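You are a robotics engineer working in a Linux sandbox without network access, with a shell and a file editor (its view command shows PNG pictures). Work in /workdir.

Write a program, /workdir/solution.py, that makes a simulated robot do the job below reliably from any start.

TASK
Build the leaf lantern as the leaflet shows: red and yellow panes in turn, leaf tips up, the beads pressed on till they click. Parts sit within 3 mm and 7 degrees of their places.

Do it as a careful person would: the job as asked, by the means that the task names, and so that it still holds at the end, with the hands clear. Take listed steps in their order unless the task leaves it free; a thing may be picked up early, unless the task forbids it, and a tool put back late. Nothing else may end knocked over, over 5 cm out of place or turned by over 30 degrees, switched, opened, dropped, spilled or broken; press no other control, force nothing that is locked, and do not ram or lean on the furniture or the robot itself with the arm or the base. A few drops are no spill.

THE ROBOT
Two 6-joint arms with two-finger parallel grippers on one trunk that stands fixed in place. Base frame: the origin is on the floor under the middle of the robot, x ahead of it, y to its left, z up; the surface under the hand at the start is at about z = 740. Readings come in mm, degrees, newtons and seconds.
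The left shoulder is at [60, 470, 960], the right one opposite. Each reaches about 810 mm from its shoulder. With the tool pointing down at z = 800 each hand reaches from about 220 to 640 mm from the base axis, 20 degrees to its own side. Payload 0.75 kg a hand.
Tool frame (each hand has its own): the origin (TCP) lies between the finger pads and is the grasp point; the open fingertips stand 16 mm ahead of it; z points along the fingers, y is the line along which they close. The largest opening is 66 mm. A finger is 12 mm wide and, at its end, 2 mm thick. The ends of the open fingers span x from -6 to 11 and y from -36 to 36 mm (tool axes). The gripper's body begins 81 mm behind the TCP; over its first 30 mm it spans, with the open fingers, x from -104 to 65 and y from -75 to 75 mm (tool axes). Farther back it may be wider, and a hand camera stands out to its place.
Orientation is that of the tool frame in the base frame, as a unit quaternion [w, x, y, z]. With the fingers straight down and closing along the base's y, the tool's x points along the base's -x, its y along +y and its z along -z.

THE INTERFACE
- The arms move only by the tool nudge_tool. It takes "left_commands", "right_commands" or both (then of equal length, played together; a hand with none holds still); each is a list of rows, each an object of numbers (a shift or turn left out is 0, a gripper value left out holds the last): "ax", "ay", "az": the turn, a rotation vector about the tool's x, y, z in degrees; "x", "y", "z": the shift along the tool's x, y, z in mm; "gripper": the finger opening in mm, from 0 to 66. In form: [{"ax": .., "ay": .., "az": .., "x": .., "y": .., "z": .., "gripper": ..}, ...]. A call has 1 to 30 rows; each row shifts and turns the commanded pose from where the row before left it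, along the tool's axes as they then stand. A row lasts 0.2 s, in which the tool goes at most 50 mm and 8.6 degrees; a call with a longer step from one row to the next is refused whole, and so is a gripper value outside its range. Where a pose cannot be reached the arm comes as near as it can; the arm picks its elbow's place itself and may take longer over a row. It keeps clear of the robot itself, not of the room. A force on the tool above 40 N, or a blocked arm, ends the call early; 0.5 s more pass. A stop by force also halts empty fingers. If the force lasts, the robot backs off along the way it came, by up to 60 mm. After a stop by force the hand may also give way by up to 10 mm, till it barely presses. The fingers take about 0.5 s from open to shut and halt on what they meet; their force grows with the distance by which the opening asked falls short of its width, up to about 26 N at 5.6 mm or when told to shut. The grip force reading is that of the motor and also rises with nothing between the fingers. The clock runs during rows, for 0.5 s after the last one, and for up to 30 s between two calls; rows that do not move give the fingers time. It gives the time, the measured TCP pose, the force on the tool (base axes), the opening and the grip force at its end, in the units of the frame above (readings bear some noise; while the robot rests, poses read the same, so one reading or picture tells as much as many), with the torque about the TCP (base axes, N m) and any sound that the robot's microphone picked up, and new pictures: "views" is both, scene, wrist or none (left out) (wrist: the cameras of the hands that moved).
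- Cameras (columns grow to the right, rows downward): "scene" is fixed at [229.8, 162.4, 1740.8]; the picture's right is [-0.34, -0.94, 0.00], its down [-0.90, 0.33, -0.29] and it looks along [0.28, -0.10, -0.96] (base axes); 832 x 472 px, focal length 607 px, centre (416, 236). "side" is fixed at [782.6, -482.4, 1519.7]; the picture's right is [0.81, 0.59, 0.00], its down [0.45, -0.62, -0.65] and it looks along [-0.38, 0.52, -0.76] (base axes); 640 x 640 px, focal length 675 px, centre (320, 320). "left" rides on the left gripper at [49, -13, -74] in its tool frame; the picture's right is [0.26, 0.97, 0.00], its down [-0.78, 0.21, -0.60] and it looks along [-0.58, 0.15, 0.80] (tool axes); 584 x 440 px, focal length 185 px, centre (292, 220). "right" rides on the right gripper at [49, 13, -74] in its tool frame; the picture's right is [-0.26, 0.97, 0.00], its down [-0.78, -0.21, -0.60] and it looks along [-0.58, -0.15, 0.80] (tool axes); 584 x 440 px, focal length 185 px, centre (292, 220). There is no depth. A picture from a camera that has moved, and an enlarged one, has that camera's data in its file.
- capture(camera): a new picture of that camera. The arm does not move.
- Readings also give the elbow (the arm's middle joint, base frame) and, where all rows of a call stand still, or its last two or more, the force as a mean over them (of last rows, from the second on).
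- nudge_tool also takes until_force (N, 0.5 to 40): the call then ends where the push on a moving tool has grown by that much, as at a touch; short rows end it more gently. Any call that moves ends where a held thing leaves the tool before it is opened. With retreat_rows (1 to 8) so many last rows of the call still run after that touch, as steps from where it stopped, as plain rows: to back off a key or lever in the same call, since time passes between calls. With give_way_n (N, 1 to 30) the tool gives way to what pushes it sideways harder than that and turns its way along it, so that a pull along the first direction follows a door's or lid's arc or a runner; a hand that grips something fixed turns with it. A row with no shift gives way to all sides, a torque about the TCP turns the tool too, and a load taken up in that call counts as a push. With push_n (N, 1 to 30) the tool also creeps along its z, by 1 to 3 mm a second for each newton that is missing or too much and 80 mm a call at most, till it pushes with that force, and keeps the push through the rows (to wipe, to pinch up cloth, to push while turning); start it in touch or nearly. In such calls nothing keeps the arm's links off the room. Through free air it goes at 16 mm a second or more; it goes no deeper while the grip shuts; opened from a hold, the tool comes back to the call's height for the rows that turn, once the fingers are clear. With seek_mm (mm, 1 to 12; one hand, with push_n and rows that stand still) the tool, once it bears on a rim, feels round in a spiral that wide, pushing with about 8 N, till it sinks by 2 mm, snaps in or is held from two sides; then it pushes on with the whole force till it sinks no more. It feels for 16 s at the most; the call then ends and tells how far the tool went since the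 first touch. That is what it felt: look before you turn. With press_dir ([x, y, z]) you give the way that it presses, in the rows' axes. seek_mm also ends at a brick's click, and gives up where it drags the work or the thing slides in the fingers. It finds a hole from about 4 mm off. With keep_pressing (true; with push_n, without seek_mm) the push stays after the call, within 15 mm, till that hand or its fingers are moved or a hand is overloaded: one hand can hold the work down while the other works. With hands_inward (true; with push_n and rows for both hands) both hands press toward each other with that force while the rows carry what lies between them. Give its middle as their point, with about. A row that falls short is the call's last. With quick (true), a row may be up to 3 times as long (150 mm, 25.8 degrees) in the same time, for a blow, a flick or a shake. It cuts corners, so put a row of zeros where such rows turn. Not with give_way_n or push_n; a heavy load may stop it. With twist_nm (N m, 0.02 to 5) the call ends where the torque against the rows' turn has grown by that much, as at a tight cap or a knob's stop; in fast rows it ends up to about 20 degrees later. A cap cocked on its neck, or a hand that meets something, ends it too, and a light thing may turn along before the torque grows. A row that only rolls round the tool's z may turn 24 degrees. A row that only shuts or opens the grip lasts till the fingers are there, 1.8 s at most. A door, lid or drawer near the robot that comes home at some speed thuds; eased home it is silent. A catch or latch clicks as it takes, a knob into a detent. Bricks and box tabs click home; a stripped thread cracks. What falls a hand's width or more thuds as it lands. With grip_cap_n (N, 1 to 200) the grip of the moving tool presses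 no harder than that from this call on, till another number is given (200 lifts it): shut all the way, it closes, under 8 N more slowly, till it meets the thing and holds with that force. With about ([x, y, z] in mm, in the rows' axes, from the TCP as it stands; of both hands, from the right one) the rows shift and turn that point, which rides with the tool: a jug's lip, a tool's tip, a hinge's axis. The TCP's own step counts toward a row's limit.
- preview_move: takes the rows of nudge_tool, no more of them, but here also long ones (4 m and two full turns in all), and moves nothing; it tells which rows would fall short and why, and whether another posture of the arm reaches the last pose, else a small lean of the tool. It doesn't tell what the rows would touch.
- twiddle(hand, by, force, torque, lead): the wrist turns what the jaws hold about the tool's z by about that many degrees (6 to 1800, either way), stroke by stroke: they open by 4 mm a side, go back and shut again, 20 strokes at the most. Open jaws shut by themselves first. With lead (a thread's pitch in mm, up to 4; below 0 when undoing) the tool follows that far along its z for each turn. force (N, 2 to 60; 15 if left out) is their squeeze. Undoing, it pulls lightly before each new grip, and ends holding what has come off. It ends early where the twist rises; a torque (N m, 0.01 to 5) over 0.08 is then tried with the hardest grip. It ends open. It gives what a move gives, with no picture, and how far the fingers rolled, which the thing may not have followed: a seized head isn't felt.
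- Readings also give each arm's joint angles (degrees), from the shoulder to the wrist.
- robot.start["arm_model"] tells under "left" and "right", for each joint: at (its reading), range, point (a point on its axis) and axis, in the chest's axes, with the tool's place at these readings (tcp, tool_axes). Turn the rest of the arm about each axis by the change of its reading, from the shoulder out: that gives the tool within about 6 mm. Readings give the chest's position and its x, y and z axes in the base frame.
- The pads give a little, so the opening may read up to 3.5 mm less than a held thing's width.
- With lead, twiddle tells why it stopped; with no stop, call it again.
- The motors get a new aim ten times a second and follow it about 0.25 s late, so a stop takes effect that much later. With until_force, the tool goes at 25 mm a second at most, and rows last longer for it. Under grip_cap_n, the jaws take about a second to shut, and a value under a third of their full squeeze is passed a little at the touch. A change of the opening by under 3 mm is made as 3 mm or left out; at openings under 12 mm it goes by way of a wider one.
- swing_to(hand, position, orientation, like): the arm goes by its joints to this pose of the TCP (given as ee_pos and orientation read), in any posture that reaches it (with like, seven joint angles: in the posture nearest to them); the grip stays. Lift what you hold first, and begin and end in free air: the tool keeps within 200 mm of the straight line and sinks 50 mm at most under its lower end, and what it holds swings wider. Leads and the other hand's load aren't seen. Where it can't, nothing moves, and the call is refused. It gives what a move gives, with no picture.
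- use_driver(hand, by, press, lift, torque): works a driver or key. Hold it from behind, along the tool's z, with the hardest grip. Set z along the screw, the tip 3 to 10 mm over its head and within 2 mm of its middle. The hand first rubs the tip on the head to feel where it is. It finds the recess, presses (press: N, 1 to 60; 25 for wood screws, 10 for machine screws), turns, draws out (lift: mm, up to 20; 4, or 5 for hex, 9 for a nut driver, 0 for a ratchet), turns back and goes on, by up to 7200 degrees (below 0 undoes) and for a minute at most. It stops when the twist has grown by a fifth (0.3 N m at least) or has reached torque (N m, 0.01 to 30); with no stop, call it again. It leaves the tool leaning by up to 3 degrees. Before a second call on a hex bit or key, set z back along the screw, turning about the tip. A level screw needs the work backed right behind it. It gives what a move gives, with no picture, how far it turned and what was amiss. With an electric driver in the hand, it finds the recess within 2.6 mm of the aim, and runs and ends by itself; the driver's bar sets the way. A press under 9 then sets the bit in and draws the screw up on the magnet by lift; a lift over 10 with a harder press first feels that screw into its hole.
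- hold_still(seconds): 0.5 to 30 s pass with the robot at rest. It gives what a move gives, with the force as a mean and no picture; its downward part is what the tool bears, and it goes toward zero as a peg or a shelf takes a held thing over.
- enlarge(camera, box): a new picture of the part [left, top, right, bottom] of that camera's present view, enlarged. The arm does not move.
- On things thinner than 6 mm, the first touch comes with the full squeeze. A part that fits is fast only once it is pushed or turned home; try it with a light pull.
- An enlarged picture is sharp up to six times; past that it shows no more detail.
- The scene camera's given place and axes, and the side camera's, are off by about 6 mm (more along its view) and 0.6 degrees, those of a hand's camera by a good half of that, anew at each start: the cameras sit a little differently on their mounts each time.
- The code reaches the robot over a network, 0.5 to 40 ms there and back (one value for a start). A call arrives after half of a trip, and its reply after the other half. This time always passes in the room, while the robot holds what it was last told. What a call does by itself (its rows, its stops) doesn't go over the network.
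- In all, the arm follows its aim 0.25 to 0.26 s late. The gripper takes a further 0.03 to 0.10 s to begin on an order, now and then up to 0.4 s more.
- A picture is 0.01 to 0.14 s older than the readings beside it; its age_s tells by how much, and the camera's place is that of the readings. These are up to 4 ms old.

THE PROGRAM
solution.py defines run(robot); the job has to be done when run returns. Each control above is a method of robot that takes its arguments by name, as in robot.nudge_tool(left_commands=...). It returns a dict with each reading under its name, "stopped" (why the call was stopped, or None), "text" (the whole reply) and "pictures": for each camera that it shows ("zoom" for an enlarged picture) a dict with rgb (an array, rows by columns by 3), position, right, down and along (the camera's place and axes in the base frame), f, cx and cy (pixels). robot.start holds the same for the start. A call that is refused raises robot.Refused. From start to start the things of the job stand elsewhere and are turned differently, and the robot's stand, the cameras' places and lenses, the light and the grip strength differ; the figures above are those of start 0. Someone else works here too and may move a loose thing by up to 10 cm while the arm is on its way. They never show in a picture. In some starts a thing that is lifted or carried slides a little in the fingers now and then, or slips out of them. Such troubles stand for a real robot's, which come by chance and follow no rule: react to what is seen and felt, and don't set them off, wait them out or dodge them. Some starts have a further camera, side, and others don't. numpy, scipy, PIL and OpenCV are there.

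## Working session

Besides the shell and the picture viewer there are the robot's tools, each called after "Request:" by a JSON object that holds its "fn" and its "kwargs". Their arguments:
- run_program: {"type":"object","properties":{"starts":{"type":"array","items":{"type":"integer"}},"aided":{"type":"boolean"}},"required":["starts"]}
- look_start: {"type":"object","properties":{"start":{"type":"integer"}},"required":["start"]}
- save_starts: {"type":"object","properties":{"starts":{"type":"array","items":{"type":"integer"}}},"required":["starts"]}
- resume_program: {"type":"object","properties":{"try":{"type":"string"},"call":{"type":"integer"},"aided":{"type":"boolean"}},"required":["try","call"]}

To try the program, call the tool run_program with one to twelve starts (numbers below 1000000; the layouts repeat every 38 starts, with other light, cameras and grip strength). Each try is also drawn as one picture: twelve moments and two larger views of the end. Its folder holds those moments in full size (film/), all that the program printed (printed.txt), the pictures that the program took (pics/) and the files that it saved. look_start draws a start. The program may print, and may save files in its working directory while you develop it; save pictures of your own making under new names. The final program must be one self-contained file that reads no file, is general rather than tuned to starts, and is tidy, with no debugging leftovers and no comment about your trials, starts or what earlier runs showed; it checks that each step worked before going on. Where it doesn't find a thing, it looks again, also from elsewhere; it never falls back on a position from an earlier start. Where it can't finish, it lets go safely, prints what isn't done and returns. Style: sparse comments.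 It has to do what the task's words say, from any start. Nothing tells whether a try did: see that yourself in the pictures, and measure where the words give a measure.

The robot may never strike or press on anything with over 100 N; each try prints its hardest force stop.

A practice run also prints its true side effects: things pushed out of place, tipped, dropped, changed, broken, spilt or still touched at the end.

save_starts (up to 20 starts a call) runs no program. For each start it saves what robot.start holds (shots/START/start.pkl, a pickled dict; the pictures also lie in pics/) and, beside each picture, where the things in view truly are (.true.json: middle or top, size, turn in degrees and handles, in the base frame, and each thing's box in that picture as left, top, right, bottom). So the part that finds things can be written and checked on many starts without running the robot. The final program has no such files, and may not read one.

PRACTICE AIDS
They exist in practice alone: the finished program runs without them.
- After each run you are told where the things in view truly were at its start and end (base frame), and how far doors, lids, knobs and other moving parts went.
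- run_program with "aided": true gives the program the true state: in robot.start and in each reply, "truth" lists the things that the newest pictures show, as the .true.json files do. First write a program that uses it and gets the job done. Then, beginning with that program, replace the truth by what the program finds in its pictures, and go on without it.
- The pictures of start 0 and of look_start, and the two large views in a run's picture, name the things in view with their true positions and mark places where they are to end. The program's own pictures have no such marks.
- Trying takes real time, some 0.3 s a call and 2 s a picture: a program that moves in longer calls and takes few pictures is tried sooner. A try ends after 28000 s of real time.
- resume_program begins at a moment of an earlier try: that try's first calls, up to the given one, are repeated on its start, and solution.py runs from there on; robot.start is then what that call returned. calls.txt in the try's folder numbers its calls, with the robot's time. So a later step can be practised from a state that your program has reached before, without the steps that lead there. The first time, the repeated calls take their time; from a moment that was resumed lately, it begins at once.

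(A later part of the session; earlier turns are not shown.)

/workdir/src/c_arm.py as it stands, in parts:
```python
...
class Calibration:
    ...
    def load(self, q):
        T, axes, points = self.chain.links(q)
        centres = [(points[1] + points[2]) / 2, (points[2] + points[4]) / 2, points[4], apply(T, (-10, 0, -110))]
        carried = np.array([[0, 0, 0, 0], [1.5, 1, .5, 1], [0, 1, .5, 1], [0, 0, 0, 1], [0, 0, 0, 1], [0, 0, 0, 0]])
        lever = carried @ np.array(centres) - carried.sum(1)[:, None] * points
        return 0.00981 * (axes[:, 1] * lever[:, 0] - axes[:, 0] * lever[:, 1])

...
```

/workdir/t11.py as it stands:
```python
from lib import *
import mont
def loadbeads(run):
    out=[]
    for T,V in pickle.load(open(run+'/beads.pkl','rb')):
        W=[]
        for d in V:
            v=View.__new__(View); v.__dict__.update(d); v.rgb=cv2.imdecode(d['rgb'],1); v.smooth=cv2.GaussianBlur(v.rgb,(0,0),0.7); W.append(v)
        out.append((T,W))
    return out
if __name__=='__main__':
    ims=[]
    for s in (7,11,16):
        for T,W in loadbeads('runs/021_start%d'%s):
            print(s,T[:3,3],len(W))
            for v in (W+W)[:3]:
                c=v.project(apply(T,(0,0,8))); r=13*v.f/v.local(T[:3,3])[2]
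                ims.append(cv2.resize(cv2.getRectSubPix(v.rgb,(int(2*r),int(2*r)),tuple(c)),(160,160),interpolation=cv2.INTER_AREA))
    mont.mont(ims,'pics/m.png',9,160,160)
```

```bash
cd /workdir; cat src/i_job.py; cat lib.py; cat solution.py
```

```text
# ---------------------------------------------------------------- the job

POST_FOOT = BASE_TOP - TENON
SLOTS = {
    LIGHT: [shift(z=BASE_TOP - RECESS)],
    POST: [S @ upright((0, 0, POST_FOOT), 180) for S in SPOKES],
    PANE: [turn(EZ, 30 + 60 * k) @ shift(PIN_RING * math.cos(30 * RAD), 0, BASE_TOP) for k in range(6)],
    ROOF: [shift(z=POST_FOOT + POST_TOP)],
    BEAD: [S @ shift(z=POST_FOOT + POST_TOP + ROOF_THICK) for S in SPOKES],
}
PARTS = [(BASE, 1, None), (POST, 6, None), (ROOF, 1, None), (LIGHT, 1, None), (PANE, 3, "red"), (PANE, 3, "yellow")]
FIRST_LOOKS = [(330, 130, 175, -20, 0), (330, 130, 170, -95, 0), (350, 150, 170, 50, 0), (440, 50, 175, -25, 25),
               (290, 270, 170, 0, -20), (450, 240, 175, -10, 15)]


def corners(things):
    return np.concatenate([apply(t.T, t.kind.points) for t in things])


def like(kind, T, goal):
    """Of the poses that look like T, the nearest to the goal."""
    return max(T @ HANDLING[kind].turns, key=lambda pose: np.trace(pose[:3, :3].T @ goal[:3, :3]))


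class Job:
    def __init__(self, robot):
        self.arms = left, right = Arm(robot, "left"), Arm(robot, "right")
        left.other, right.other = right, left
        self.bench = self.base = None

    # ------------------------------------------------------------ moving

    def obstacles(self, arm):
        return Obstacles(self.bench.fixed + self.bench.solids(arm.thing) + arm.other.solids())

    def moved(self, arm, done):
        """After a move: is all well with the arm and what it holds?"""
        if arm.thing:
            arm.thing.T = arm.pose @ arm.hold
            if arm.width < arm.held_width - min(4, arm.held_width / 2):
                thing, arm.thing = arm.thing, None
                raise Lost(thing, "slipped out of the fingers")
        if not done:
            raise Trouble("the %s arm was stopped" % arm.side)

    def line(self, arm, T, **options):
        self.moved(arm, arm.line(T, **options))

    def settle(self, arm, T, tip=(0, 0, 0), tol=(0.6, 1.5, 0.8)):
        off = arm.settle(T, tip, tol)
        self.moved(arm, True)
        return off

    def travel(self, arm, T, opening=None, parking=False):
        if not (parking or arm.other.parked or arm.other.thing):
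            self.park(arm.other)
        obstacles, width = self.obstacles(arm), opening or arm.width
        A, B = way_out(arm, arm.pose, obstacles, arm.width), way_out(arm, T, obstacles, width)
        path = way_between(arm, A, B, obstacles, max(width, arm.width))
        arm.parked = False
        if np.abs(gap(arm.pose, A)).max() > 1:
            self.line(arm, A)
        self.moved(arm, arm.follow(path, grip=opening, pause=1))
        if B is not T:
            self.line(arm, T, pause=1)

    def park(self, arm):
        sign = 1 if arm.side == "left" else -1
        T = pointing((280, sign * 440, 270), -sign * 20)
        if self.bench:
            self.travel(arm, T, None if arm.thing else 66, parking=True)
        else:
            arm.follow(arm.curved(arm.q, arm.reachable(T)))
        arm.parked = True

    # ------------------------------------------------------------ looking

    def survey(self):
        """Calibrate both arms on the mat's grid, and find the kit."""
        views = []
        for arm in self.arms:
            arm.rest()
        for arm, sign in zip(self.arms, (1, -1)):
            self.park(arm.other)
            if arm.other.locks:
                arm.cal.x[12:18] = arm.other.cal.x[12:18]
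            for x, y, z, yaw, tilt in FIRST_LOOKS:
                arm.follow(arm.curved(arm.q, arm.reachable(pointing((x, sign * y, z), sign * yaw, tilt))), pause=1)
                views.append(arm.capture())
            arm.parked = False
            if arm.locks < 3:
                raise Trouble("the mat's grid was not found")
        views = [v for v in views if v.locked]
        for attempt in range(4):
            self.bench = bench = Bench(views)
            unknown = Solid(block((0, 900), (-900, 900), (0, 135)))
            bench.fixed.append((unknown, np.eye(4)))
            views += self.sweep(attempt, views)
            self.bench = bench = Bench(views)
            missing = [kind.name for kind, count, colour in PARTS if len(bench.find(views, kind, count, colour)) < count]
            if not missing:
                break
        else:
            raise Trouble("not all of the kit was found: " + ", ".join(missing))
        bench.find(views, BEAD, 6, good=0.6)
        bench.add_holders()
        self.base = bench.all(BASE)[0]

    def sweep(self, attempt, before):
        """Pictures of the mat's two ends; at later attempts of all of it, from new sides."""
        low, high, views = self.bench.low, self.bench.high, []
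        for v in (0.04, 0.85) if attempt == 0 else (0.04, 0.25, 0.5, 0.75, 0.92):
            for u in (0.25, 0.75):
                point = np.r_[low + (high - low) * (u, v), 30]
                seen = [unit(w.T[:3, 3] - point) for w in before + views if w.shows(w.project(point))]
                views += self.look_at(point + ring(9), (130, 160, 200, 250), unlike(seen, 65))
        return views

    def look_at(self, pts, distances, dislike, *closer):
        free = [arm for arm in self.arms if not arm.thing]
        busy = [s for arm in self.arms if arm.thing for s in arm.solids()]
        found = vantage(free, Obstacles(self.bench.fixed + self.bench.solids() + busy), pts, distances, dislike)
        if not found:
            return []
        self.travel(*found, 66)
        return self.look(found[0], *closer)

    def look(self, arm, *closer):
        """A picture, and enlarged ones of these sets of points."""
        view = arm.capture()
        return [view] + [zoom for pts in closer if (zoom := arm.enlarge(view, pts))]

    def locate(self, arm, thing):
        """Look again at a thing that is about to be taken."""
        views, before = self.look(arm, corners([thing])), thing.T
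        tilt, yaw = (1.5, 1) if thing.kind is PANE else (0.7, 4)
        blockers = arm.other.solids()
        if arm.other.thing is thing:
            found = self.bench.refit(thing, views, (2, 2, 2), (2, 2, 2), blockers)
        else:
            found = self.bench.refit(thing, views, (1.2, 1.2, 0.2), (tilt, tilt, yaw))
            if found.share < (0.4 if thing.kind is PANE else 0.6):
                wide = self.bench.refit(thing, views, (7, 7, 0.2), (tilt, tilt, 12))
                found = wide if wide.share > found.share + 0.1 else found
        P('  locate', thing.kind.name, gap(before, found.T) / DEG, round(found.share, 2), found.count, views[0].locked)  # dev
        SHOW('locate', views, [Thing(thing.kind, found.T)], self.bench.solids(thing))  # dev
        if found.count > 20 and found.share < 0.3:
            raise Lost(thing, "is not where it was")
        thing.T = found.T
        if np.linalg.norm(corners([thing]) - apply(before, thing.kind.points), axis=1).max() > 9:
            raise Trouble("the %s has moved" % thing.kind.name)

    def feel_hold(self, arm, views, loose=1.0):
        """Measure how the thing lies in the fingers."""
        thing, tool = arm.thing, arm.pose
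        thing.T, pad = tool @ arm.hold, tool @ shift(2, 0, 8)
        blockers = self.bench.solids(thing)
        found, wide = (fit([thing], views, blockers, pad, doubt(shifts, np.array(turns) * loose, tool))
                       for shifts, turns in (((1.2, 0.5, 1.2), (0.7, 2, 1)), ((5, 0.5, 5), (1, 10, 2))))
        found = wide if wide.share > found.share + 0.06 else found
        P('  hold', thing.kind.name, gap(inv(tool) @ pad, inv(tool) @ found.T) / DEG, round(found.share, 2), round(wide.share, 2), found.count, np.sqrt(np.diag(found.cov)) / DEG)  # dev
        thing.T = found.T @ inv(pad) @ thing.T
        SHOW('hold', views, [thing], blockers)  # dev
        arm.hold = inv(tool) @ thing.T
        return found

    def lantern(self):
        return [t for t in self.bench.things if t is self.base or t.slot is not None]

    def feel_lantern(self, views):
        """Measure where the base and the parts on it are."""
        parts, before = self.lantern(), self.base.T
        blockers = self.bench.solids(*parts)
        found = fit(parts, views, blockers, before, doubt((0.6, 0.6, 0.15), (0.03, 0.03, 0.5)))
        if found.share < 0.5:
            wide = fit(parts, views, blockers, before, doubt((6, 6, 0.15), (0.03, 0.03, 5)))
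            found = wide if wide.share > found.share + 0.1 else found
        P('  lantern', gap(before, found.T) / DEG, round(found.share, 2), found.count, views[0].locked)  # dev
        if found.count > 60 and found.share < 0.2:
            raise Lost(self.base, "is not where it was")
        self.put_lantern(upright((*found.T[:2, 3], before[2, 3]), heading(found.T)))
        SHOW('lantern', views, parts, blockers)  # dev

    def put_lantern(self, T):
        move = T @ inv(self.base.T)
        for part in self.lantern():
            part.T = move @ part.T

    # ------------------------------------------------------------ handling

    def take(self, thing, arm, grasp, pose):
        thing.T = like(thing.kind, thing.T, pose)
        giver = arm.other if arm.other.thing is thing else None
        self.travel(arm, thing.T @ grasp.pose @ shift(z=-STAND_OFF), grasp.opening)
        self.locate(arm, thing)
        self.line(arm, thing.T @ grasp.pose @ shift(z=-20), step=12)
        self.settle(arm, thing.T @ grasp.pose @ shift(z=-20), tol=(1.2, 2, 1.5))
        self.locate(arm, thing)
        self.line(arm, thing.T @ grasp.pose, step=8)
        off = self.settle(arm, thing.T @ grasp.pose, tol=(0.8, 1, 1))
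        seen = gap(inv(grasp.pose), inv(arm.pose) @ thing.T)
        width = arm.grip(0)
        P('  grip', arm.side, width, round(off, 2), seen / DEG)  # dev
        if not grasp.width - min(4, grasp.width * 0.7) < width < grasp.width + 2:
            self.let_go(arm, grasp)
            raise Trouble("the fingers missed the " + thing.kind.name)
        arm.thing, arm.grasp, arm.held_width = thing, grasp, width
        arm.hold = nudged(np.eye(4), np.r_[0, 0, 0, 0, seen[4], 0]) @ inv(grasp.pose)
        at = apply(inv(thing.T), apply(arm.pose, (2, 0, 8)))
        arm.hold = shift(*((2, 0, 8) - apply(arm.hold, at)) * (1, 0, 1)) @ arm.hold
        thing.slot = None
        if giver:
            self.let_go(giver, giver.grasp)
            self.park(giver)
        else:
            self.line(arm, raised(arm.pose, HANDLING[thing.kind].lift), step=8, free=False, pause=1)
        self.feel_hold(arm, self.look(arm, corners([thing])))

    def let_go(self, arm, grasp):
        arm.thing = None
        arm.send([arm.q + arm.edge(arm.q, 0)], pause=3, grip=grasp.opening)
        arm.line(arm.pose @ shift(z=-STAND_OFF), step=12, pause=1)

    def offer(self, thing, arm, grasp, tool):
        self.travel(arm, tool)
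        self.feel_hold(arm, self.look(arm, corners([thing])))

    def rest(self, thing, arm, grasp, pose):
        self.travel(arm, raised(pose, 15) @ inv(arm.hold))
        self.feel_hold(arm, self.look(arm, corners([thing])))
        self.settle(arm, raised(pose, 6) @ inv(arm.hold), tol=(3, 2, 1.5))
        self.line(arm, raised(pose, -0.7) @ inv(arm.hold), step=4, free=False)
        thing.T = upright((*thing.middle[:2] - apply(pose, thing.kind.middle)[:2], 0)) @ pose
        self.let_go(arm, grasp)

    def fit(self, thing, arm, grasp, pose, drop):
        kind, handling = thing.kind, HANDLING[thing.kind]
        place = inv(self.base.T) @ pose

        def tool(height, aside=(0, 0)):
            return shift(*aside, height) @ self.base.T @ place @ inv(arm.hold)

        def error():
            return gap(self.base.T @ place, arm.pose @ arm.hold) / (1, 1, 1, RAD, RAD, RAD)

        def measure():
            foot = apply(thing.T, kind.points[kind.points[:, 2] < 25])
            views = self.look(arm, np.r_[foot, foot - (0, 0, 15)])
            self.feel_hold(arm, views)
            self.feel_lantern(views)
            TR(arm.robot)  # dev

        self.travel(arm, tool(handling.clear + 5))
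        measure()
        self.settle(arm, tool(handling.clear), arm.hold[:3, 3], (1, 2, 1))
        probe, aside = min(handling.entry, 8), np.zeros(2)
        for attempt in range(12):
            self.line(arm, tool(handling.entry + 4, aside), step=6)
            measure()
            off = self.settle(arm, tool(handling.entry + 3, aside), arm.hold[:3, 3], (0.45, 1.2, 0.7))
            P('  hover', error(), round(off, 2))  # dev
            self.line(arm, tool(handling.entry - probe, aside), step=4, free=False)
            P('  probe', error(), arm.force)  # dev
            measure()
            P('  seen', error())  # dev
            if error()[2] < handling.entry - probe / 2:
                break
            aside = ring(0.5 + attempt * 0.1, 0, 1, 137 * attempt)[0, :2] * (attempt > 0)
        else:
            self.line(arm, tool(handling.clear))
            raise Trouble("the %s does not go in" % kind.name)
        self.line(arm, tool(drop - 1), step=10, free=False)
        P('  home', error(), arm.force, drop)  # dev
        thing.T = self.base.T @ place
        self.let_go(arm, grasp)
        views = self.look(arm, corners([thing]))
        found = self.bench.refit(thing, views, (1, 1, 1 + drop / 3), (1.5, 1.5, 2))
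        P('  check', gap(thing.T, found.T) / DEG, round(found.share, 2), found.count)  # dev
        TR(arm.robot)  # dev
        SHOW('check', views, [Thing(thing.kind, found.T)], self.bench.solids(thing))  # dev

    def hardest(self, kind, slots):
        """The open slot that would suffer most from being left to the last."""
        def cost(k, others):
            obstacles = Obstacles(self.bench.fixed + self.bench.solids() + [
                s for j in others if j != k for s in Thing(kind, self.base.T @ SLOTS[kind][j]).solids])
            best = 99
            for grasp in sorted(HANDLING[kind].grasps, key=lambda g: g.cost):
                for arm in self.arms if grasp.cost < best else ():
                    best = min(best, (fitting(arm, grasp, kind, self.base.T @ SLOTS[kind][k], obstacles) or [99])[0])
            return best
        return max(slots, key=lambda k: cost(k, slots) - 0.99 * cost(k, ())) if len(slots) > 1 else slots[0]

    def fill(self, kind, k):
        loose = [t for t in self.bench.all(kind, ("red", "yellow")[k % 2] if kind is PANE else None) if t.slot is None]
        plan = route(self.bench, self.arms, loose, self.base.T @ SLOTS[kind][k])
        if plan is None:
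            raise Trouble("no way to fit a " + kind.name)
        thing, steps, cost = plan
        P(kind.name, k, 'from', thing.T[:3, 3], round(cost, 1), [(s.verb, s.arm.side, s.grasp.width, round(math.degrees(math.asin(-(s.T @ s.grasp.pose)[2, 0]))), s.drop) for s in steps])  # dev
        for verb, *details in steps:
            getattr(self, verb)(thing, *details[:4 if verb == "fit" else 3])
        thing.slot = k
import glob as _g, pickle, time, sys
for _f in sorted(_g.glob('/workdir/src/[a-y]_*.py')): exec(compile(open(_f).read(),_f,'exec'))
np.set_printoptions(precision=2, suppress=True, linewidth=190)
import json
from PIL import Image
def loadpic(path):
    d=json.load(open(path[:-4]+'.json')); d['rgb']=np.array(Image.open(path).convert('RGB')); return d

import os
TIMES={}
class Counted:
    """dev wrapper: counts calls, keeps last truth"""
    def __init__(s,robot,n=0):
        s._r=robot; s.n=n; s.start=robot.start; s.Refused=robot.Refused; s.truth={}
    def __getattr__(s,k):
        f=getattr(s._r,k)
        def g(**kw):
            s.n+=1
            t=time.time(); r=f(**kw); x=TIMES.setdefault(k[:3],[0,0]); x[0]+=1; x[1]+=time.time()-t
            if isinstance(r,dict) and r.get('truth'): s.last_truth=r['truth']
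            return r
        return g
_out=None
def P(*a):
    global _out
    if _out is None: _out=open('log.txt','w')
    print(*a,file=_out,flush=True)
DEG=np.r_[1,1,1,RAD,RAD,RAD]
import io
class _Pk(pickle.Pickler):
    def persistent_id(s,o):
        if isinstance(o,Counted): return 'robot'
        if isinstance(o,Kind): return 'K'+o.name
        if isinstance(o,Hand): return 'H'+('left' if o.body[-1].middle[1]<0 else 'right')
    def reducer_override(s,o):
        if isinstance(o,type) and o.__name__ in globals() and globals()[o.__name__] is o: return _cls,(o.__name__,)
        return NotImplemented
def _cls(n): return globals()[n]
_n=[0]
def SHOW(name,views,things,blockers):
    v=views[-1]; _n[0]+=1; os.makedirs('show',exist_ok=True); fn='show/%03d_%s_%s'%(_n[0],name,things[-1].kind.name[:4])
    cv2.imwrite(fn+'.jpg',overlay(v,things,blockers)[...,::-1],[1,92]); print('    #%d'%_n[0],file=_out)
    if KEEP: pickle.dump(([dict(rgb=cv2.imencode('.png',w.rgb)[1],**{k:x for k,x in w.__dict__.items() if k not in('rgb','smooth')}) for w in views],[(t.kind.name,t.T) for t in things],[(s.points,T) for s,T in blockers]),open(fn+'.pkl','wb'))
KEEP=True
MOVES=[]
def loadshow(fn):
    V,TH,BL=pickle.load(open(fn,'rb')); out=[]
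    for d in V:
        v=View.__new__(View); v.__dict__.update(d); v.rgb=cv2.imdecode(d['rgb'],1); v.smooth=cv2.GaussianBlur(v.rgb,(0,0),0.7); out.append(v)
    K={k.name:k for k in (BASE,POST,ROOF,LIGHT,PANE,BEAD)}
    return out,[Thing(K[n],T) for n,T in TH],[(Solid(p),T) for p,T in BL]
def ODD(r):
    o=[l for l in r['text'].split('\n') if l.strip() and not l.startswith(('t:','left_','right_','chest','left joints','right joints','truth'))]
    if o or r['stopped']: P('  !!',r['stopped'],' | '.join(o)[:300])
def checkpoint(robot,state,name=''):
    with open('ck_%04d.pkl'%robot.n,'wb') as f: _Pk(f).dump(state)
    pickle.dump(MOVES,open('moves.pkl','wb')); P('checkpoint',robot.n,name,'cpu',round(time.process_time()),{k:(v[0],round(v[1]/v[0],2)) for k,v in TIMES.items()})
def restore(robot,path):
    class U(pickle.Unpickler):
        def persistent_load(s,pid): return robot if pid=='robot' else _H[pid[1:]] if pid[0]=='H' else {k.name:k for k in (BASE,POST,ROOF,LIGHT,PANE,BEAD,RACK,STAND)}[pid[1:]]
    return U(open(path,'rb')).load()
def box(c,s): return np.array(list(itertools.product(*[(c[i]-s[i],c[i]+s[i]) for i in range(3)])))
def aim(a,eye,target,prefer=None):
    """dev: tool pose whose camera at eye looks roughly at target"""
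    best=None
    z0=unit(np.array(target,float)-eye)
    for dx in (0,-15,15,-30,30):
      for roll in range(0,360,10):
        x=unit(np.cross(z0,EZ) if abs(z0[2])<0.95 else np.cross(z0,EX)); C=frame(np.c_[x,np.cross(z0,x),z0],eye)@turn(EZ,roll)@turn(EX,dx)
        T=C@inv(a.cal.lens()); q=a.reachable(T)
        if q is None: continue
        low=apply(T,np.r_[box((0,0,-40),(15,45,56)),box((-20,0,-110),(85,75,30))])[:,2].min()
        c=abs(dx)*0.02+abs(q[3])+abs(q[5])*0.5+max(0,30-low)*0.2+(prefer(T) if prefer else 0)
        if best is None or c<best[0]: best=c,T,low
    return best[1]
def loadviews(run):
    out=[]
    for d in pickle.load(open(run+'/views.pkl','rb')):
        v=View.__new__(View); v.__dict__.update(d); out.append(v)
        if not hasattr(v,'smooth'):
            v.smooth=cv2.GaussianBlur(v.rgb,(0,0),0.7); v.balance(np.array([0,0,4.6])); v.mask(_H[v.side].seen_solids(v.tool,v.width))
    return out
def rectify(v,T,xr,yr,S,grid=None,gamma=1.0):
    """dev: picture of the plane z=0 of frame T; x to the right, y up"""
    a,b=np.meshgrid(np.arange(xr[0],xr[1],1/S),np.arange(yr[1],yr[0],-1/S))
    px=v.project(apply(T,np.stack([a,b,0*a],-1))).astype(np.float32)
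    im=cv2.remap((255*(v.rgb/255.)**gamma).astype(np.uint8),px[...,0],px[...,1],cv2.INTER_CUBIC)
    if grid:
        o=im.copy()
        for k in np.arange(math.ceil(xr[0]/grid)*grid,xr[1],grid):
            u=int(round((k-xr[0])*S)); cv2.line(o,(u,0),(u,9999),(0,255,255) if k else (255,0,0),1); cv2.putText(im,'%g'%k,(u,12),0,0.38,(255,0,255)); cv2.putText(o,'%g'%k,(u,12),0,0.38,(255,0,255))
        for k in np.arange(math.ceil(yr[0]/grid)*grid,yr[1],grid):
            u=int(round((yr[1]-k)*S)); cv2.line(o,(0,u),(9999,u),(0,255,255) if k else (255,0,0),1); cv2.putText(im,'%g'%k,(0,u),0,0.38,(255,0,255)); cv2.putText(o,'%g'%k,(0,u),0,0.38,(255,0,255))
        im=cv2.addWeighted(im,0.55,o,0.45,0)
    return im
def side_of(v,T):
    """dev: frame whose xy plane holds T's z axis (as y) and faces the camera"""
    eye=apply(inv(T),v.T[:3,3]); n=unit(np.array([eye[0],eye[1],0])); return T@frame(np.c_[np.cross(EZ,n),EZ,n])
def odd(a): return [l for l in a.heard.split('\n') if not l.startswith(('t:','left_','right_','chest','left joints','right joints')) and 'chest axes' not in l]
_H={k:Hand(k) for k in ('left','right')}
def overlay(v,things,blockers=(),S=1,crop=None):
    """dev: outline points drawn on the picture"""
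    im=cv2.resize(v.rgb,None,fx=S,fy=S,interpolation=cv2.INTER_CUBIC)
    at,n,c=outline(v,things,list(blockers)); px=(v.project(at)+0.5)*S-0.5
    for p in px: cv2.circle(im,tuple((p*16).astype(int).tolist()),12,(0,255,255),-1,cv2.LINE_AA,4)
    if crop is not None and len(px):
        lo=np.maximum(px.min(0)-crop,0).astype(int); hi=(px.max(0)+crop).astype(int); im=im[lo[1]:hi[1],lo[0]:hi[0]]
    return np.ascontiguousarray(im)
_TB={}
def TR(robot,tag=''):
    """dev: true state of the parts in the lantern, relative to the base"""
    t=getattr(robot,'__dict__',{}).get('last_truth') or []
    for x in t:
        if x['name']=='lantern base': _TB['b']=x
    if 'b' not in _TB: return
    b=_TB['b']; c=np.array(b['centre']); out=['base %d,%d/%d/%d'%(*c[:2],b['yaw'],b['tilt'])]
    for x in t:
        d=np.array(x['centre'])-c; r=np.hypot(*d[:2]); a=math.degrees(math.atan2(d[1],d[0]))
        if r<90 and x is not b and 'light' not in x['name']:
            out.append('%s@%d r%d z%d t%d'%(x['name'].split()[-1][:2],round(a)%360,round(r),x['foot_top_z'][0]-749,x['tilt']))
    P('   T',tag,' | '.join(sorted(out)))
import sys; sys.path.insert(0,'/workdir')
from lib import *
import traceback,re
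def run(robot):
  try:
    robot=Counted(robot); job=Job(robot); L,R=job.arms
    for a in job.arms: a.rest()
    job.park(L)
    def rows(T,goals):
        out=[]
        for G in goals:
            d=gap(T,G); out.append(dict(zip(("x","y","z","ax","ay","az"),map(float,np.r_[d[:3]@T[:3,:3],d[3:]@T[:3,:3]/RAD])))); T=G
        return out
    for yaw,tilt in ((0,0),(0,50)):
      for z in (770,870,1000):
        for y in (0,-120,-240,-360,-470):
            xs=np.arange(460,0,-16) if tilt else np.arange(400,-60,-16)
            r=robot.preview_move(right_commands=rows(R.chain.fk(R.command),[pointing((x,y,z),yaw,tilt) for x in xs]))
            m=re.search(r'row (\d+): ([^;]*)',r['text'])
            P(yaw,tilt,z,y,(xs[int(m[1])-1],m[2]) if m else r['text'][:100])
    P(r['text'][:700])
    v=robot.capture(camera='scene')
  except Exception: P(traceback.format_exc())
```

```bash
cd /workdir; sed -n 70,125p src/c_arm.py; cat sub.py; ls runs; ls runs/020* runs/021*| head -80
```

```text
        return q


class Calibration:
    """Kalman filter from motor angles to the true pose over the mat.

    State: joint offsets 0:6, sag 6:12, stand 12:18, camera mount 18:24, link lengths 24:26, and joint
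    offsets that hold only near the last picture 26:32.
    """

    LOCAL = 0.09 * RAD

    def __init__(self, chain, mount):
        self.chain, self.mount = chain, mount
        self.x = np.zeros(32)
        self.x[14] = -SURFACE
        spread = np.r_[np.array([1, 1, 1, 3, 3, 3]) * RAD, np.array([0, .1, .15, .5, .5, 0]) * RAD,
                       15, 15, 8, np.array([.1, .1, 1]) * RAD, 3, 3, 3, [.35 * RAD] * 3, 1, 1, [self.LOCAL] * 6]
        self.P = np.diag(spread ** 2)
        self.seen_at = np.zeros(6)

    def nearness(self, q):
        return math.exp(-np.linalg.norm(q - self.seen_at) / (25 * RAD))

    def load(self, q):
        T, axes, points = self.chain.links(q)
        centres = [(points[1] + points[2]) / 2, (points[2] + points[4]) / 2, points[4], apply(T, (-10, 0, -110))]
        carried = np.array([[0, 0, 0, 0], [1.5, 1, .5, 1], [0, 1, .5, 1], [0, 0, 0, 1], [0, 0, 0, 1], [0, 0, 0, 0]])
        lever = carried @ np.array(centres) - carried.sum(1)[:, None] * points
        return 0.00981 * (axes[:, 1] * lever[:, 0] - axes[:, 0] * lever[:, 1])

    def offsets(self, q):
        return self.x[:6] + self.x[6:12] * self.load(q) + self.x[26:] * self.nearness(q)

    def stand(self):
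        return frame(rot(self.x[15:18]), self.x[12:15])

    def stretch(self, points):
        return unit(points[[2, 4]] - points[[1, 2]])

    def tool(self, q):
        T, _, points = self.chain.links(q + self.offsets(q))
        T[:3, 3] += self.x[24:26] @ self.stretch(points)
        return self.stand() @ T

    def lens(self):
        return nudged(self.mount, self.x[18:24])

    def joints(self, T):
        T = inv(self.stand()) @ T
        true = self.chain.ik(T)
        if true is None:
            return None
        true = self.chain.ik(shift(*-self.x[24:26] @ self.stretch(self.chain.links(true)[2])) @ T)
        if true is None:
            return None
def sub(f,a,b,n=1):
    f='/workdir/'+f; s=open(f).read(); assert a in s,(f,a); open(f,'w').write(s.replace(a,b,n))
def between(f,a,b,new):
    f='/workdir/'+f; s=open(f).read(); i=s.index(a); j=s.index(b,i) if b else len(s); open(f,'w').write(s[:i]+new+s[j:])
002_start0
003_start0
004_start1
004_start12
004_start3
004_start9
005_start1
005_start3
006_start1
006_start3
007_start9
008_start9
009_start9
010_start9
011_start9
012_start9
013_start9
014_start9
015_start9
016_start11
016_start15
016_start16
016_start4
016_start7
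016_start8
017_start4
018_start4
018_start8
018_start9
019_start4
020_start9
021_start11
021_start16
021_start7
022_start11
runs/020_start9:
calls.txt
ck_0587.pkl
film
film.png
log.txt
moves.pkl
pics
printed.txt
show
solution.py

runs/021_start11:
beads.pkl
calls.txt
ck_0039.pkl
film
film.png
log.txt
moves.pkl
pics
printed.txt
solution.py

runs/021_start16:
beads.pkl
calls.txt
ck_0039.pkl
film
film.png
log.txt
moves.pkl
pics
printed.txt
solution.py

runs/021_start7:
beads.pkl
calls.txt
ck_0039.pkl
film
film.png
log.txt
moves.pkl
pics
printed.txt
solution.py
```

View /workdir/start0/pics/000_scene.png

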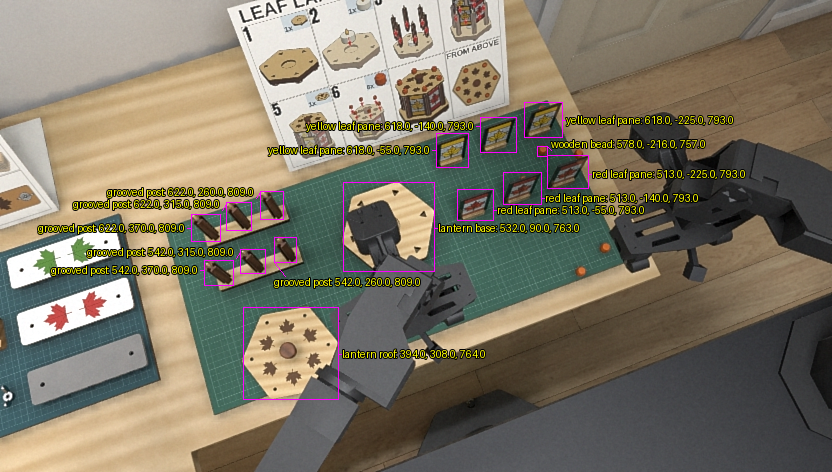

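View /workdir/start0/pics/000_side.png

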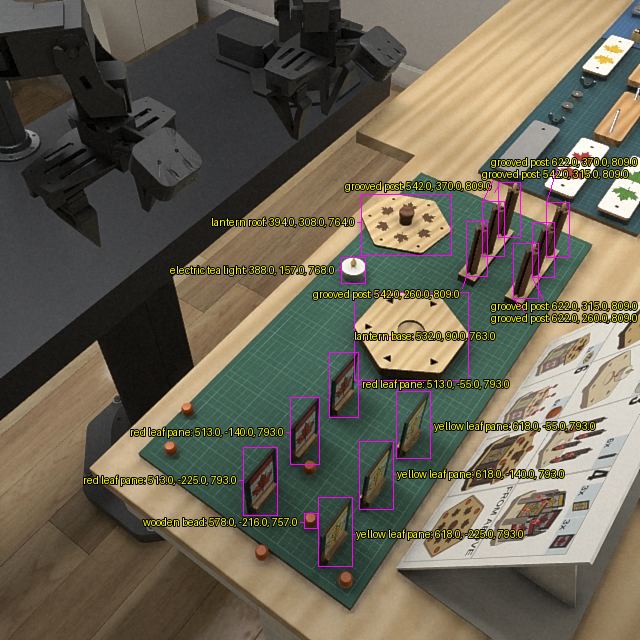

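```bash
cd /workdir; grep -v '^    #' runs/020_start9/log.txt | cut -c1-220 | head -70; cat runs/020_start9/solution.py; grep -v '^    #' runs/018_start9/log.txt | cut -c1-200 | sed -n '150,215p'
```

```text
2 [ 298.12 -102.55    0.  ] 2.0755750706837515 [('take', 'left', 20), ('fit', 'left', 20)]
  locate bead [ 0.12 -0.16  0.02  0.   -0.08  1.15] 0.61 74 True
  locate bead [ 0.03 -0.07  0.03  0.01 -0.03 -0.4 ] 0.55 68 True
  grip left 14.2 0.9 [ 0.19  0.82 -0.35 -0.37  0.49 -0.14]
  hold bead [-0.19  0.04 -0.2  -0.   -0.02 -0.  ] 0.25 0.25 20 [0.52 0.97 0.65 1.92 0.9  0.97]
  hold bead [ 0.04  0.01 -0.03 -0.    0.05  0.  ] 0.99 0.99 21 [0.5  0.57 0.6  1.72 1.12 0.97]
  lantern [ 0.05  0.53 -0.13 -0.01 -0.02  0.34] 0.74 371 True
   T  base 432,40/-91/0 | pa@0 r54 z29 t0 | pa@119 r54 z29 t0 | pa@179 r54 z29 t0 | pa@240 r53 z29 t0 | pa@300 r53 z29 t0 | pa@59 r55 z29 t0 | po@149 r62 z16 t0 | po@209 r62 z16 t0 | po@269 r62 z16 t0 | po@30 r62 z16 t0 
seen [-1.46  0.64 16.29  0.3   0.2  -0.36] [ 0.5 -1.6  1.1]
  hold bead [ 0.02 -0.03 -0.02  0.01  0.01  0.  ] 1.0 1.0 20 [0.51 0.57 0.6  1.72 1.13 0.97]
  lantern [ 0.65 -0.35  0.02 -0.   -0.    0.11] 0.7 339 True
   T  base 432,40/-91/0 | pa@0 r54 z29 t0 | pa@119 r54 z29 t0 | pa@179 r54 z29 t0 | pa@240 r53 z29 t0 | pa@300 r53 z29 t0 | pa@59 r55 z29 t0 | po@149 r62 z16 t0 | po@209 r62 z16 t0 | po@269 r62 z16 t0 | po@30 r62 z16 t0 
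seen [-0.55 -0.9  10.22 -0.03  0.2   0.12] [-3.1  3.9 -0.7]
[ 0.14 -0.18  9.73 -0.02  0.12 -0.01]
  hold bead [0. 0. 0. 0. 0. 0.] 0.0 0.0 0 [0.73 1.08 1.2  1.78 1.17 0.97]
  lantern [ 0.58  0.42  0.07 -0.01  0.   -0.17] 0.68 294 True
   T  base 432,40/-91/0 | pa@0 r54 z29 t0 | pa@118 r55 z29 t1 | pa@179 r54 z29 t0 | pa@240 r53 z29 t0 | pa@300 r53 z29 t0 | pa@59 r55 z29 t0 | po@149 r63 z16 t1 | po@209 r62 z16 t0 | po@269 r61 z16 t0 | po@30 r62 z16 t0 
seen [-0.21 -0.75  1.21 -0.1  -0.13  0.81] [ 1.9 -1.4  1.5]
checkpoint 587  cpu 4 {'nud': (13, 1.43), 'cap': (6, 0.51), 'enl': (6, 0.47)}
  !! None heard: snap
F 4 True [-0.81  0.63 -0.44  0.24 -0.53 -0.81] [ 2.49 -3.69 13.54] 14.2
F 8 True [-2.44  1.95 -2.32  0.43 -0.25 -0.92] [ 2.89 -3.45 17.16] 14.5
F 12 True [-3.18  4.31 -2.8   0.9   0.02 -0.84] [ 2.42 -2.81 21.9 ] 14.2
  hold bead [0. 0. 0. 0. 0. 0.] 0.0 0.0 0 [0.71 1.09 1.2  1.81 1.13 0.97]
  lantern [ 0.37  0.41  0.01 -0.   -0.   -0.57] 0.48 255 True
   T  base 432,40/-91/0 | pa@119 r57 z29 t3 | pa@177 r55 z29 t3 | pa@2 r52 z29 t2 | pa@236 r52 z29 t3 | pa@298 r51 z29 t3 | pa@62 r55 z29 t2 | po@148 r65 z15 t4 | po@207 r63 z16 t3 | po@267 r59 z16 t3 | po@32 r62 z16 t3 
seen [-3.11  1.3  -0.49  0.94 -0.06  0.72] [ 2.42 -2.81 21.9 ]
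F 16 True [-3.87  2.64 -0.86  1.    0.19  0.43] [ 2.95 -3.6  26.59] 14.2
F 20 True [-4.28  3.91 -1.27  1.34  0.2   0.76] [ 2.52 -3.02 31.81] 14.2
  hold bead [-1.55  0.16 -1.38 -0.03 -0.29  0.01] 0.65 0.65 17 [0.57 0.64 0.62 1.78 1.12 0.97]
  lantern [-0.48  0.11 -0.02 -0.   -0.   -0.01] 0.19 310 True
Traceback (most recent call last):
  File "solution.py", line 24, in run
    if F in (12,20,28) or 'click' in arm.heard: measure()
                                                ~~~~~~~^^
  File "solution.py", line 18, in measure
    views=job.look(arm,apply(thing.T,box((0,0,0),(14,14,16)))); job.feel_hold(arm,views); job.feel_lantern(views); TR(robot); P('seen',err(),arm.force)
                                                                                          ~~~~~~~~~~~~~~~~^^^^^^^
  File "/workdir/src/i_job.py", line 182, in feel_lantern
    raise Lost(self.base, "is not where it was")
lib.Lost: the base is not where it was

import sys; sys.path.insert(0,'/workdir')
from lib import *
import traceback
def pack(v): return dict(rgb=cv2.imencode('.png',v.rgb)[1],**{k:x for k,x in v.__dict__.items() if k not in('rgb','smooth')})
def run(robot):
  try:
    if robot.start['t']>1:
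        robot=Counted(robot,562); job=restore(robot,'/workdir/runs/018_start9/ck_0562.pkl')
        for k in (2,5):
            loose=[t for t in job.bench.all(BEAD) if t.slot is None]
            thing,steps,cost=route(job.bench,job.arms,loose,job.base.T@SLOTS[BEAD][k])
            P(k,thing.T[:3,3],cost,[(s.verb,s.arm.side,round(math.degrees(math.asin(-(s.T@s.grasp.pose)[2,0])))) for s in steps])
            for verb,*d in steps[:-1]: getattr(job,verb)(thing,*d[:3])
            _,arm,grasp,pose,_=steps[-1]; place=inv(job.base.T)@pose
            tool=lambda h: shift(z=h)@job.base.T@place@inv(arm.hold)
            err=lambda: gap(job.base.T@place,arm.pose@arm.hold)/DEG
            def measure():
                views=job.look(arm,apply(thing.T,box((0,0,0),(14,14,16)))); job.feel_hold(arm,views); job.feel_lantern(views); TR(robot); P('seen',err(),arm.force)
            job.travel(arm,tool(17)); measure(); job.settle(arm,tool(10),arm.hold[:3,3]); measure(); job.settle(arm,tool(9),arm.hold[:3,3]); P(err())
            job.line(arm,tool(1),step=4,free=False); measure(); checkpoint(robot,job)
            q=arm.reachable(tool(0),3,3)
            for F in (4,8,12,16,20,24,28):
                arm.heard=''; ok=arm.press(q,thing.middle,-EZ*F); P('F',F,ok,err(),arm.force,arm.width)
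                if F in (12,20,28) or 'click' in arm.heard: measure()
                if 'click' in arm.heard: break
            arm.press(arm.q,thing.middle,0*EZ); P('relaxed',err(),arm.force); measure()
            thing.T=job.base.T@place; job.let_go(arm,grasp); thing.slot=k; job.look(arm,corners([thing])); TR(robot); checkpoint(robot,job)
    else:
        robot=Counted(robot); job=Job(robot); job.survey(); checkpoint(robot,job); out=[]
        for b in job.bench.all(BEAD):
            seen=[]; V=[]
            for n in range(3):
                views=job.look_at(b.middle+ring(6),(70,100,140,190),unlike(seen,48),apply(b.T,box((0,0,8),(16,16,14))))
                if views: seen.append(unit(views[0].T[:3,3]-b.middle)); V.append(pack(views[-1])); P(b.middle,seen[-1],views[0].locked,[ (x['centre'],x['tilt']) for x in robot.last_truth if 'bead' in x['name']])
            out.append((b.T,V)); pickle.dump(out,open('beads.pkl','wb'))
  except Exception: P(traceback.format_exc())
  locate pane [ 0.5  -0.18  0.   -0.24 -0.92 -0.05] 0.51 320 True
  locate pane [ 0.21 -0.05  0.07 -0.28  0.03 -0.34] 0.57 302 True
  grip right 2.0 0.81 [-0.15 -0.09 -0.46  0.15 -0.32  0.14]
  hold pane [ 0.21  0.33 -0.27  0.33  0.86  0.32] 0.52 0.54 256 [0.19 0.93 1.12 1.03 0.21 0.19]
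  hold pane [-0.03  0.14 -0.42 -0.51 -0.02 -0.11] 0.6 0.6 202 [0.23 0.93 1.11 1.03 0.22 0.22]
  lantern [ 0.34  0.21  0.04  0.01 -0.02  0.79] 0.66 392 True
  hold pane [-0.14  0.13 -0.32 -0.   -0.03 -0.08] 0.61 0.61 202 [0.22 0.93 1.11 1.04 0.21 0.22]
  lantern [-0.08  0.1  -0.01  0.   -0.01 -0.05] 0.62 419 True
  hover [ 0.65 -0.26 97.14 -0.26  0.23  0.16] 1.56
  probe [-0.92 -1.43 78.94 -0.49  0.42  0.24] [8.7 6.7 0.4]
  hold pane [ 0.32  0.04 -0.35  0.05  0.5   0.14] 0.59 0.61 153 [0.24 1.02 1.14 1.28 0.24 0.32]
  lantern [-0.44 -0.2   0.05  0.02 -0.02 -0.58] 0.67 458 True
  seen [-0.36 -0.91 79.77 -0.98  0.47  0.64]
  home [ 0.07  0.09 31.95 -0.04  0.1   0.02] [ 1.1 -0.3  0.9] 32
  check [  0.3   -0.06 -16.11  -0.03  -0.46  -0.07] 0.46 26
checkpoint 346 pane 5 cpu 33 {'swi': (2, 0.85), 'nud': (212, 1.8), 'cap': (74, 0.61), 'enl': (58, 0.54)}
pane 4 from [400.02 -94.66   0.02] 3.1 [('take', 'right', 3, 30, 0), ('fit', 'right', 3, 30, 24)]
  locate pane [-0.08 -0.71  0.01 -0.38  0.09  0.15] 0.47 320 True
  locate pane [-0.06 -0.2   0.03 -0.37  0.04  0.04] 0.49 320 True
  grip right 2.0 0.34 [ 0.16  0.31  0.23 -0.21  0.1  -0.25]
  hold pane [-0.05  0.21 -0.04  0.47 -0.02  0.45] 0.56 0.58 249 [0.2  0.92 1.16 0.94 0.21 0.2 ]
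  hold pane [ 0.7   0.26 -0.38 -0.62  1.02  0.  ] 0.55 0.53 214 [0.92 0.37 1.16 0.4  1.   0.3 ]
  lantern [-0.18  0.43 -0.01  0.   -0.01 -0.44] 0.58 669 True
  hold pane [ 0.26  0.12 -0.28 -0.05  0.2  -0.  ] 0.55 0.55 207 [0.92 0.37 1.16 0.39 1.03 0.31]
  lantern [ 0.06  0.02  0.02  0.01 -0.01 -0.01] 0.61 688 True
  hover [ 0.27  0.1  95.22 -0.08  0.17  0.01] 0.64
  probe [-0.23 -0.25 85.51 -0.15  0.26 -0.08] [0.2 0.1 1.3]
  hold pane [ 0.05  0.1  -0.26  0.06 -0.25 -0.06] 0.56 0.56 188 [0.93 0.38 1.16 0.42 1.07 0.33]
  lantern [ 0.11  0.1   0.03  0.01 -0.    0.02] 0.63 683 True
  seen [-0.11 -0.02 86.08 -0.14 -0.02 -0.06]
  home [ 0.67 -0.55 25.52  0.09 -0.07  0.26] [0.7 1.1 2.3] 24
  check [ 0.08 -0.1   4.85 -0.26 -0.14 -0.24] 0.41 96
checkpoint 380 pane 4 cpu 37 {'swi': (2, 0.85), 'nud': (232, 1.84), 'cap': (81, 0.61), 'enl': (65, 0.54)}
pane 3 from [ 504.78 -179.67    0.03] 3.9 [('take', 'right', 54.0, 13, 0), ('fit', 'right', 54.0, 15, 40)]
  locate pane [-0.15  0.14  0.29  0.01  0.25 -0.49] 0.94 260 True
  locate pane [ 0.    0.    0.24 -0.03 -0.19  0.1 ] 0.95 260 True
  grip right 52.8 0.92 [-0.94  0.1   0.46 -0.16 -0.2   0.16]
  hold pane [-0.18  0.63 -0.28  0.09 -1.17 -0.22] 0.91 0.91 315 [0.18 0.09 0.2  0.11 0.12 0.27]
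  hold pane [-0.15 -0.01  0.11  0.06  0.12  0.08] 0.9 0.9 240 [0.18 0.23 0.27 0.15 0.15 0.27]
  lantern [ 0.17 -0.54  0.02 -0.   -0.01  0.33] 0.7 659 True
  hold pane [ 0.01  0.07 -0.19  0.06  0.01  0.03] 0.9 0.9 240 [0.18 0.23 0.27 0.15 0.15 0.28]
  lantern [-0.07 -0.02  0.02 -0.01 -0.01  0.08] 0.74 536 True
  hover [-0.22 -1.61 94.45 -0.28  0.42  0.01] 3.61
  probe [ 1.1  -1.11 83.68 -0.14 -0.02  0.01] [5.7 5.8 0. ]
  hold pane [-0.06 -0.1   0.   -0.11  0.03 -0.09] 0.92 0.92 214 [0.18 0.24 0.28 0.16 0.16 0.31]
  lantern [-0.03 -0.15  0.03  0.   -0.    0.08] 0.7 523 True
  seen [ 1.21 -0.2  83.85 -0.13  0.02  0.1 ]
  home [-0.43 -0.12 40.06 -0.06  0.19  0.11] [0.3 1.1 1.6] 40
  check [-0.48  0.39  0.93 -0.34  0.2  -0.03] 0.76 214
checkpoint 419 pane 3 cpu 40 {'swi': (2, 0.85), 'nud': (257, 1.81), 'cap': (88, 0.61), 'enl': (72, 0.55)}
pane 0 from [ 399.75 -264.72    0.03] 6.2 [('take', 'right', 54.0, 44, 0), ('fit', 'right', 54.0, 42, 40)]
  locate pane [ 0.09 -0.01 -0.18 -0.15  0.68  0.42] 0.87 252 True
  locate pane [ 0.29 -0.1   0.12 -0.05 -0.43 -0.09] 0.75 282 True
  grip right 52.8 0.16 [-0.01  0.   -0.18 -0.02  0.11 -0.12]
  hold pane [-0.17  0.66 -1.04 -0.27  0.68 -0.13] 0.85 0.85 317 [0.27 0.09 0.09 0.1  0.21 0.3 ]
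  hold pane [-0.55 -0.01  0.07 -0.12  0.73 -0.05] 0.91 0.91 207 [0.26 0.34 0.14 0.24 0.21 0.32]
  lantern [ 0.5  -0.27 -0.09 -0.    0.    0.66] 0.45 231 True
  hold pane [-0.    0.01  0.09  0.03  0.02  0.03] 0.9 0.9 208 [0.25 0.34 0.15 0.25 0.21 0.34]
  lantern [ 0.41  0.73 -0.06 -0.    0.    0.09] 0.56 254 True
  hover [-0.03 -0.14 94.42  0.07  0.15  0.23] 0.73
  probe [ 0.69 -1.64 82.99 -0.2   0.13 -0.22] [ 0.7 -0.1  1.9]
  hold pane [-0.1   0.01 -0.07 -0.01  0.06  0.01] 0.91 0.91 192 [0.26 0.35 0.15 0.25 0.21 0.38]
  lantern [ 0.45 -0.1   0.01  0.   -0.    0.04] 0.59 268 True
  seen [ 0.36 -1.   83.22 -0.24  0.21 -0.27]
  home [-0.45 -0.85 38.93 -0.22  0.25  0.02] [0.3 0.7 1.7] 40
  check [-0.61 -1.27  0.9  -0.82  0.54  0.07] 0.84 220
```

```bash
cd /workdir; cat t6.py; cat t13.py; ls shots | head -50
```

```text
# offline planning check over base positions
from lib import *
class FakeRobot: n=0
def sim(s,dx,dy,verbose=False):
    L,R,truth=restore(FakeRobot(),'runs/016_start%d/ck_0036.pkl'%s)
    for a in (L,R): a.hand=Hand(a.side); a.bands=Bands(); a.grasp=None; a.cal.x[12:14]+=(-dx,-dy)
    B=Bench(loadviews('runs/016_start%d'%s)); K={k.name:k for k in (BASE,POST,ROOF,LIGHT,PANE,BEAD)}
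    B.things=[Thing(K[n],T,c) for n,T,c in pickle.load(open('runs/016_start%d/things.pkl'%s,'rb'))]
    for p in B.all(POST): p.T=upright(p.T[:3,3],90)
    B.add_holders(); base=B.all(BASE)[0]; arms=(L,R)
    goals={LIGHT:[shift(z=BASE_TOP-RECESS)],POST:[S@upright((0,0,BASE_TOP-TENON),180) for S in SPOKES],
           PANE:[turn(EZ,30+60*k)@shift(PIN_RING*math.cos(30*RAD),0,BASE_TOP) for k in range(6)],ROOF:[shift(z=BASE_TOP-TENON+POST_TOP)],
           BEAD:[S@shift(z=BASE_TOP-TENON+POST_TOP+ROOF_THICK) for S in SPOKES]}
    out=[]
    for kind,G in goals.items():
        G=[base.T@g for g in G]; todo=list(range(len(G))); t0=time.time()
        while todo and [t for t in B.all(kind) if t.slot is None]:
            def hard(k):
                c=[]
                for extra in ([s for j in todo if j!=k for s in Thing(kind,G[j]).solids],[]):
                    O=Obstacles(B.fixed+B.solids()+extra)
                    c.append(min([f[0] for a in arms for g in HANDLING[kind].grasps if (f:=fitting(a,g,kind,G[k],O))],default=99))
                return c[0]-c[1]+0.01*c[1]
            k=max(todo,key=hard) if len(todo)>1 else todo[0]; todo.remove(k)
            r=route(B,arms,[t for t in B.all(kind,('red','yellow')[k%2] if kind is PANE else None) if t.slot is None],G[k])
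            if r is None: out.append('%s%d:NONE'%(kind.name[:4],k)); continue
            th,steps,c=r; th.T=G[k]; th.slot=k
            out.append('%s%d:'%(kind.name[:4],k)+'>'.join('%s%s%d'%(st.arm.side[0].upper(),'e' if st.grasp.width>50 else '',round(math.degrees(math.asin(-np.clip((st.T@st.grasp.pose)[2,0],-1,1))))) for st in steps if st.verb=='take' )+('d%d'%steps[-1].drop if steps[-1].drop else '')+'=%.0f'%c)
        out.append('(%.0fs)'%(time.time()-t0))
    print(np.round(base.T[:2,3]-L.cal.x[12:14]),' '.join(out),flush=True)
if __name__=='__main__':
    for a in sys.argv[1:]: sim(*map(int,a.split(',')))
from lib import *
from t11 import loadbeads
import glob
for s in (7,11,16):
    job=restore(None,sorted(glob.glob('runs/021_start%d/ck_*'%s))[0]); B=job.bench
    for T,W in loadbeads('runs/021_start%d'%s):
        b=min(B.all(BEAD),key=lambda b:np.linalg.norm(b.T[:3,3]-T[:3,3])); o=[]
        for use in ((0,1,2),(0,1),(0,),(1,),(2,)):
            b.T=T; t=time.time(); r=B.pose_bead(b,[W[i] for i in use])
            o.append('%.2f %.2f z%.1f %d/%d'%(*r,b.middle[2],lean(b.T),math.degrees(math.atan2(b.T[1,2],b.T[0,2])) if 3<lean(b.T)<177 else 0))
        print(s,' | '.join(o),round(time.time()-t,2))
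0
1
10
11
12
13
14
15
16
17
18
19
2
3
4
5
6
7
8
9
```

```bash
cd /workdir; cat t5.py; python3 - <<'E'
import json,glob
for s in range(20):
    t=json.load(open(glob.glob('shots/%d/pics/*scene.true.json'%s)[0]))
    t=t if isinstance(t,list) else t.get('things',t)
    d={}
    for x in t: d.setdefault(x['name'],[]).append([round(v) for v in (x.get('centre') or x.get('middle'))[:2]])
    print(s,d.get('lantern base'),'roof',d.get('lantern roof'),'light',d.get('electric tea light'),'ylw',d.get('yellow leaf pane'),'post',d.get('grooved post',[])[:1],d.get('wooden bead'))
E
```

```text
from lib import *
import lib
lib.P=print
for s in map(int,sys.argv[1:]):
    V=loadviews('runs/016_start%d'%s); t=time.time()
    B=Bench(V); print(s,B.low,B.high)
    for k,n,c in ((BASE,1,None),(POST,6,None),(ROOF,1,None),(LIGHT,1,None),(PANE,3,'red'),(PANE,3,'yellow'),(BEAD,6,None)):
        B.find(V,k,n,c); print(round(time.time()-t,1))
    pickle.dump([(t.kind.name,t.T,t.colour) for t in B.things],open('runs/016_start%d/things.pkl'%s,'wb'))
0 [[532, 90]] roof [[394, 308]] light [[388, 157]] ylw [[618, -55], [618, -140], [618, -225]] post [[542, 370]] [[578, -216]]
1 [[482, 90]] roof [[377, 310]] light [[317, 52]] ylw [[568, -55], [568, -140], [568, -225]] post [[492, 370]] [[329, -224]]
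2 [[482, 140]] roof [[377, 360]] light [[350, 74]] ylw [[568, -5], [568, -90], [568, -175]] post [[492, 420]] [[495, -73]]
3 [[482, -10]] roof [[368, 236]] light [[344, -68]] ylw [[568, -155], [568, -240], [568, -325]] post [[492, 270]] [[300, -259]]
4 [[482, 90]] roof [[377, 310]] light [[312, 194]] ylw [[568, -55], [568, -140], [568, -225]] post [[492, 370]] [[358, -69]]
5 [[482, -10]] roof [[377, 210]] light [[315, -27]] ylw [[568, -155], [568, -240], [568, -325]] post [[492, 270]] [[311, -324]]
6 [[482, 140]] roof [[334, 361]] light [[341, 106]] ylw [[568, -5], [568, -90], [568, -175]] post [[492, 420]] [[378, -163]]
7 [[482, 90]] roof [[330, 343]] light [[341, 177]] ylw [[568, -55], [568, -140], [568, -225]] post [[492, 370]] [[323, -315]]
8 [[532, -10]] roof [[397, 226]] light [[388, -106]] ylw [[618, -155], [618, -240], [618, -325]] post [[542, 270]] [[589, -228]]
9 [[432, 40]] roof [[327, 260]] light [[282, 116]] ylw [[518, -105], [518, -190], [518, -275]] post [[442, 320]] [[457, -169]]
10 [[482, 140]] roof [[391, 358]] light [[315, 89]] ylw [[568, -5], [568, -90], [568, -175]] post [[492, 420]] [[303, -21]]
11 [[482, 90]] roof [[337, 263]] light [[313, 61]] ylw [[568, -55], [568, -140], [568, -225]] post [[492, 370]] [[259, -150]]
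12 [[432, 40]] roof [[292, 280]] light [[290, 133]] ylw [[518, -105], [518, -190], [518, -275]] post [[442, 320]] [[548, -230]]
13 [[432, -10]] roof [[284, 185]] light [[302, -106]] ylw [[518, -155], [518, -240], [518, -325]] post [[442, 270]] [[548, -314]]
14 [[532, 40]] roof [[402, 268]] light [[386, -16]] ylw [[618, -105], [618, -190], [618, -275]] post [[542, 320]] [[375, -282]]
15 [[482, 190]] roof [[377, 410]] light [[334, 115]] ylw [[568, 45], [568, -40], [568, -125]] post [[492, 470]] [[430, -130]]
16 [[532, 40]] roof [[427, 260]] light [[547, 163]] ylw [[618, -105], [618, -190], [618, -275]] post [[542, 320]] [[349, -144]]
17 [[482, 90]] roof [[356, 304]] light [[316, 47]] ylw [[568, -55], [568, -140], [568, -225]] post [[492, 370]] [[604, -226]]
18 [[482, 40]] roof [[367, 291]] light [[326, 3]] ylw [[568, -105], [568, -190], [568, -275]] post [[492, 320]] [[513, -158]]
19 [[482, 90]] roof [[341, 289]] light [[354, 34]] ylw [[568, -55], [568, -140], [568, -225]] post [[492, 370]] [[307, -269]]
```

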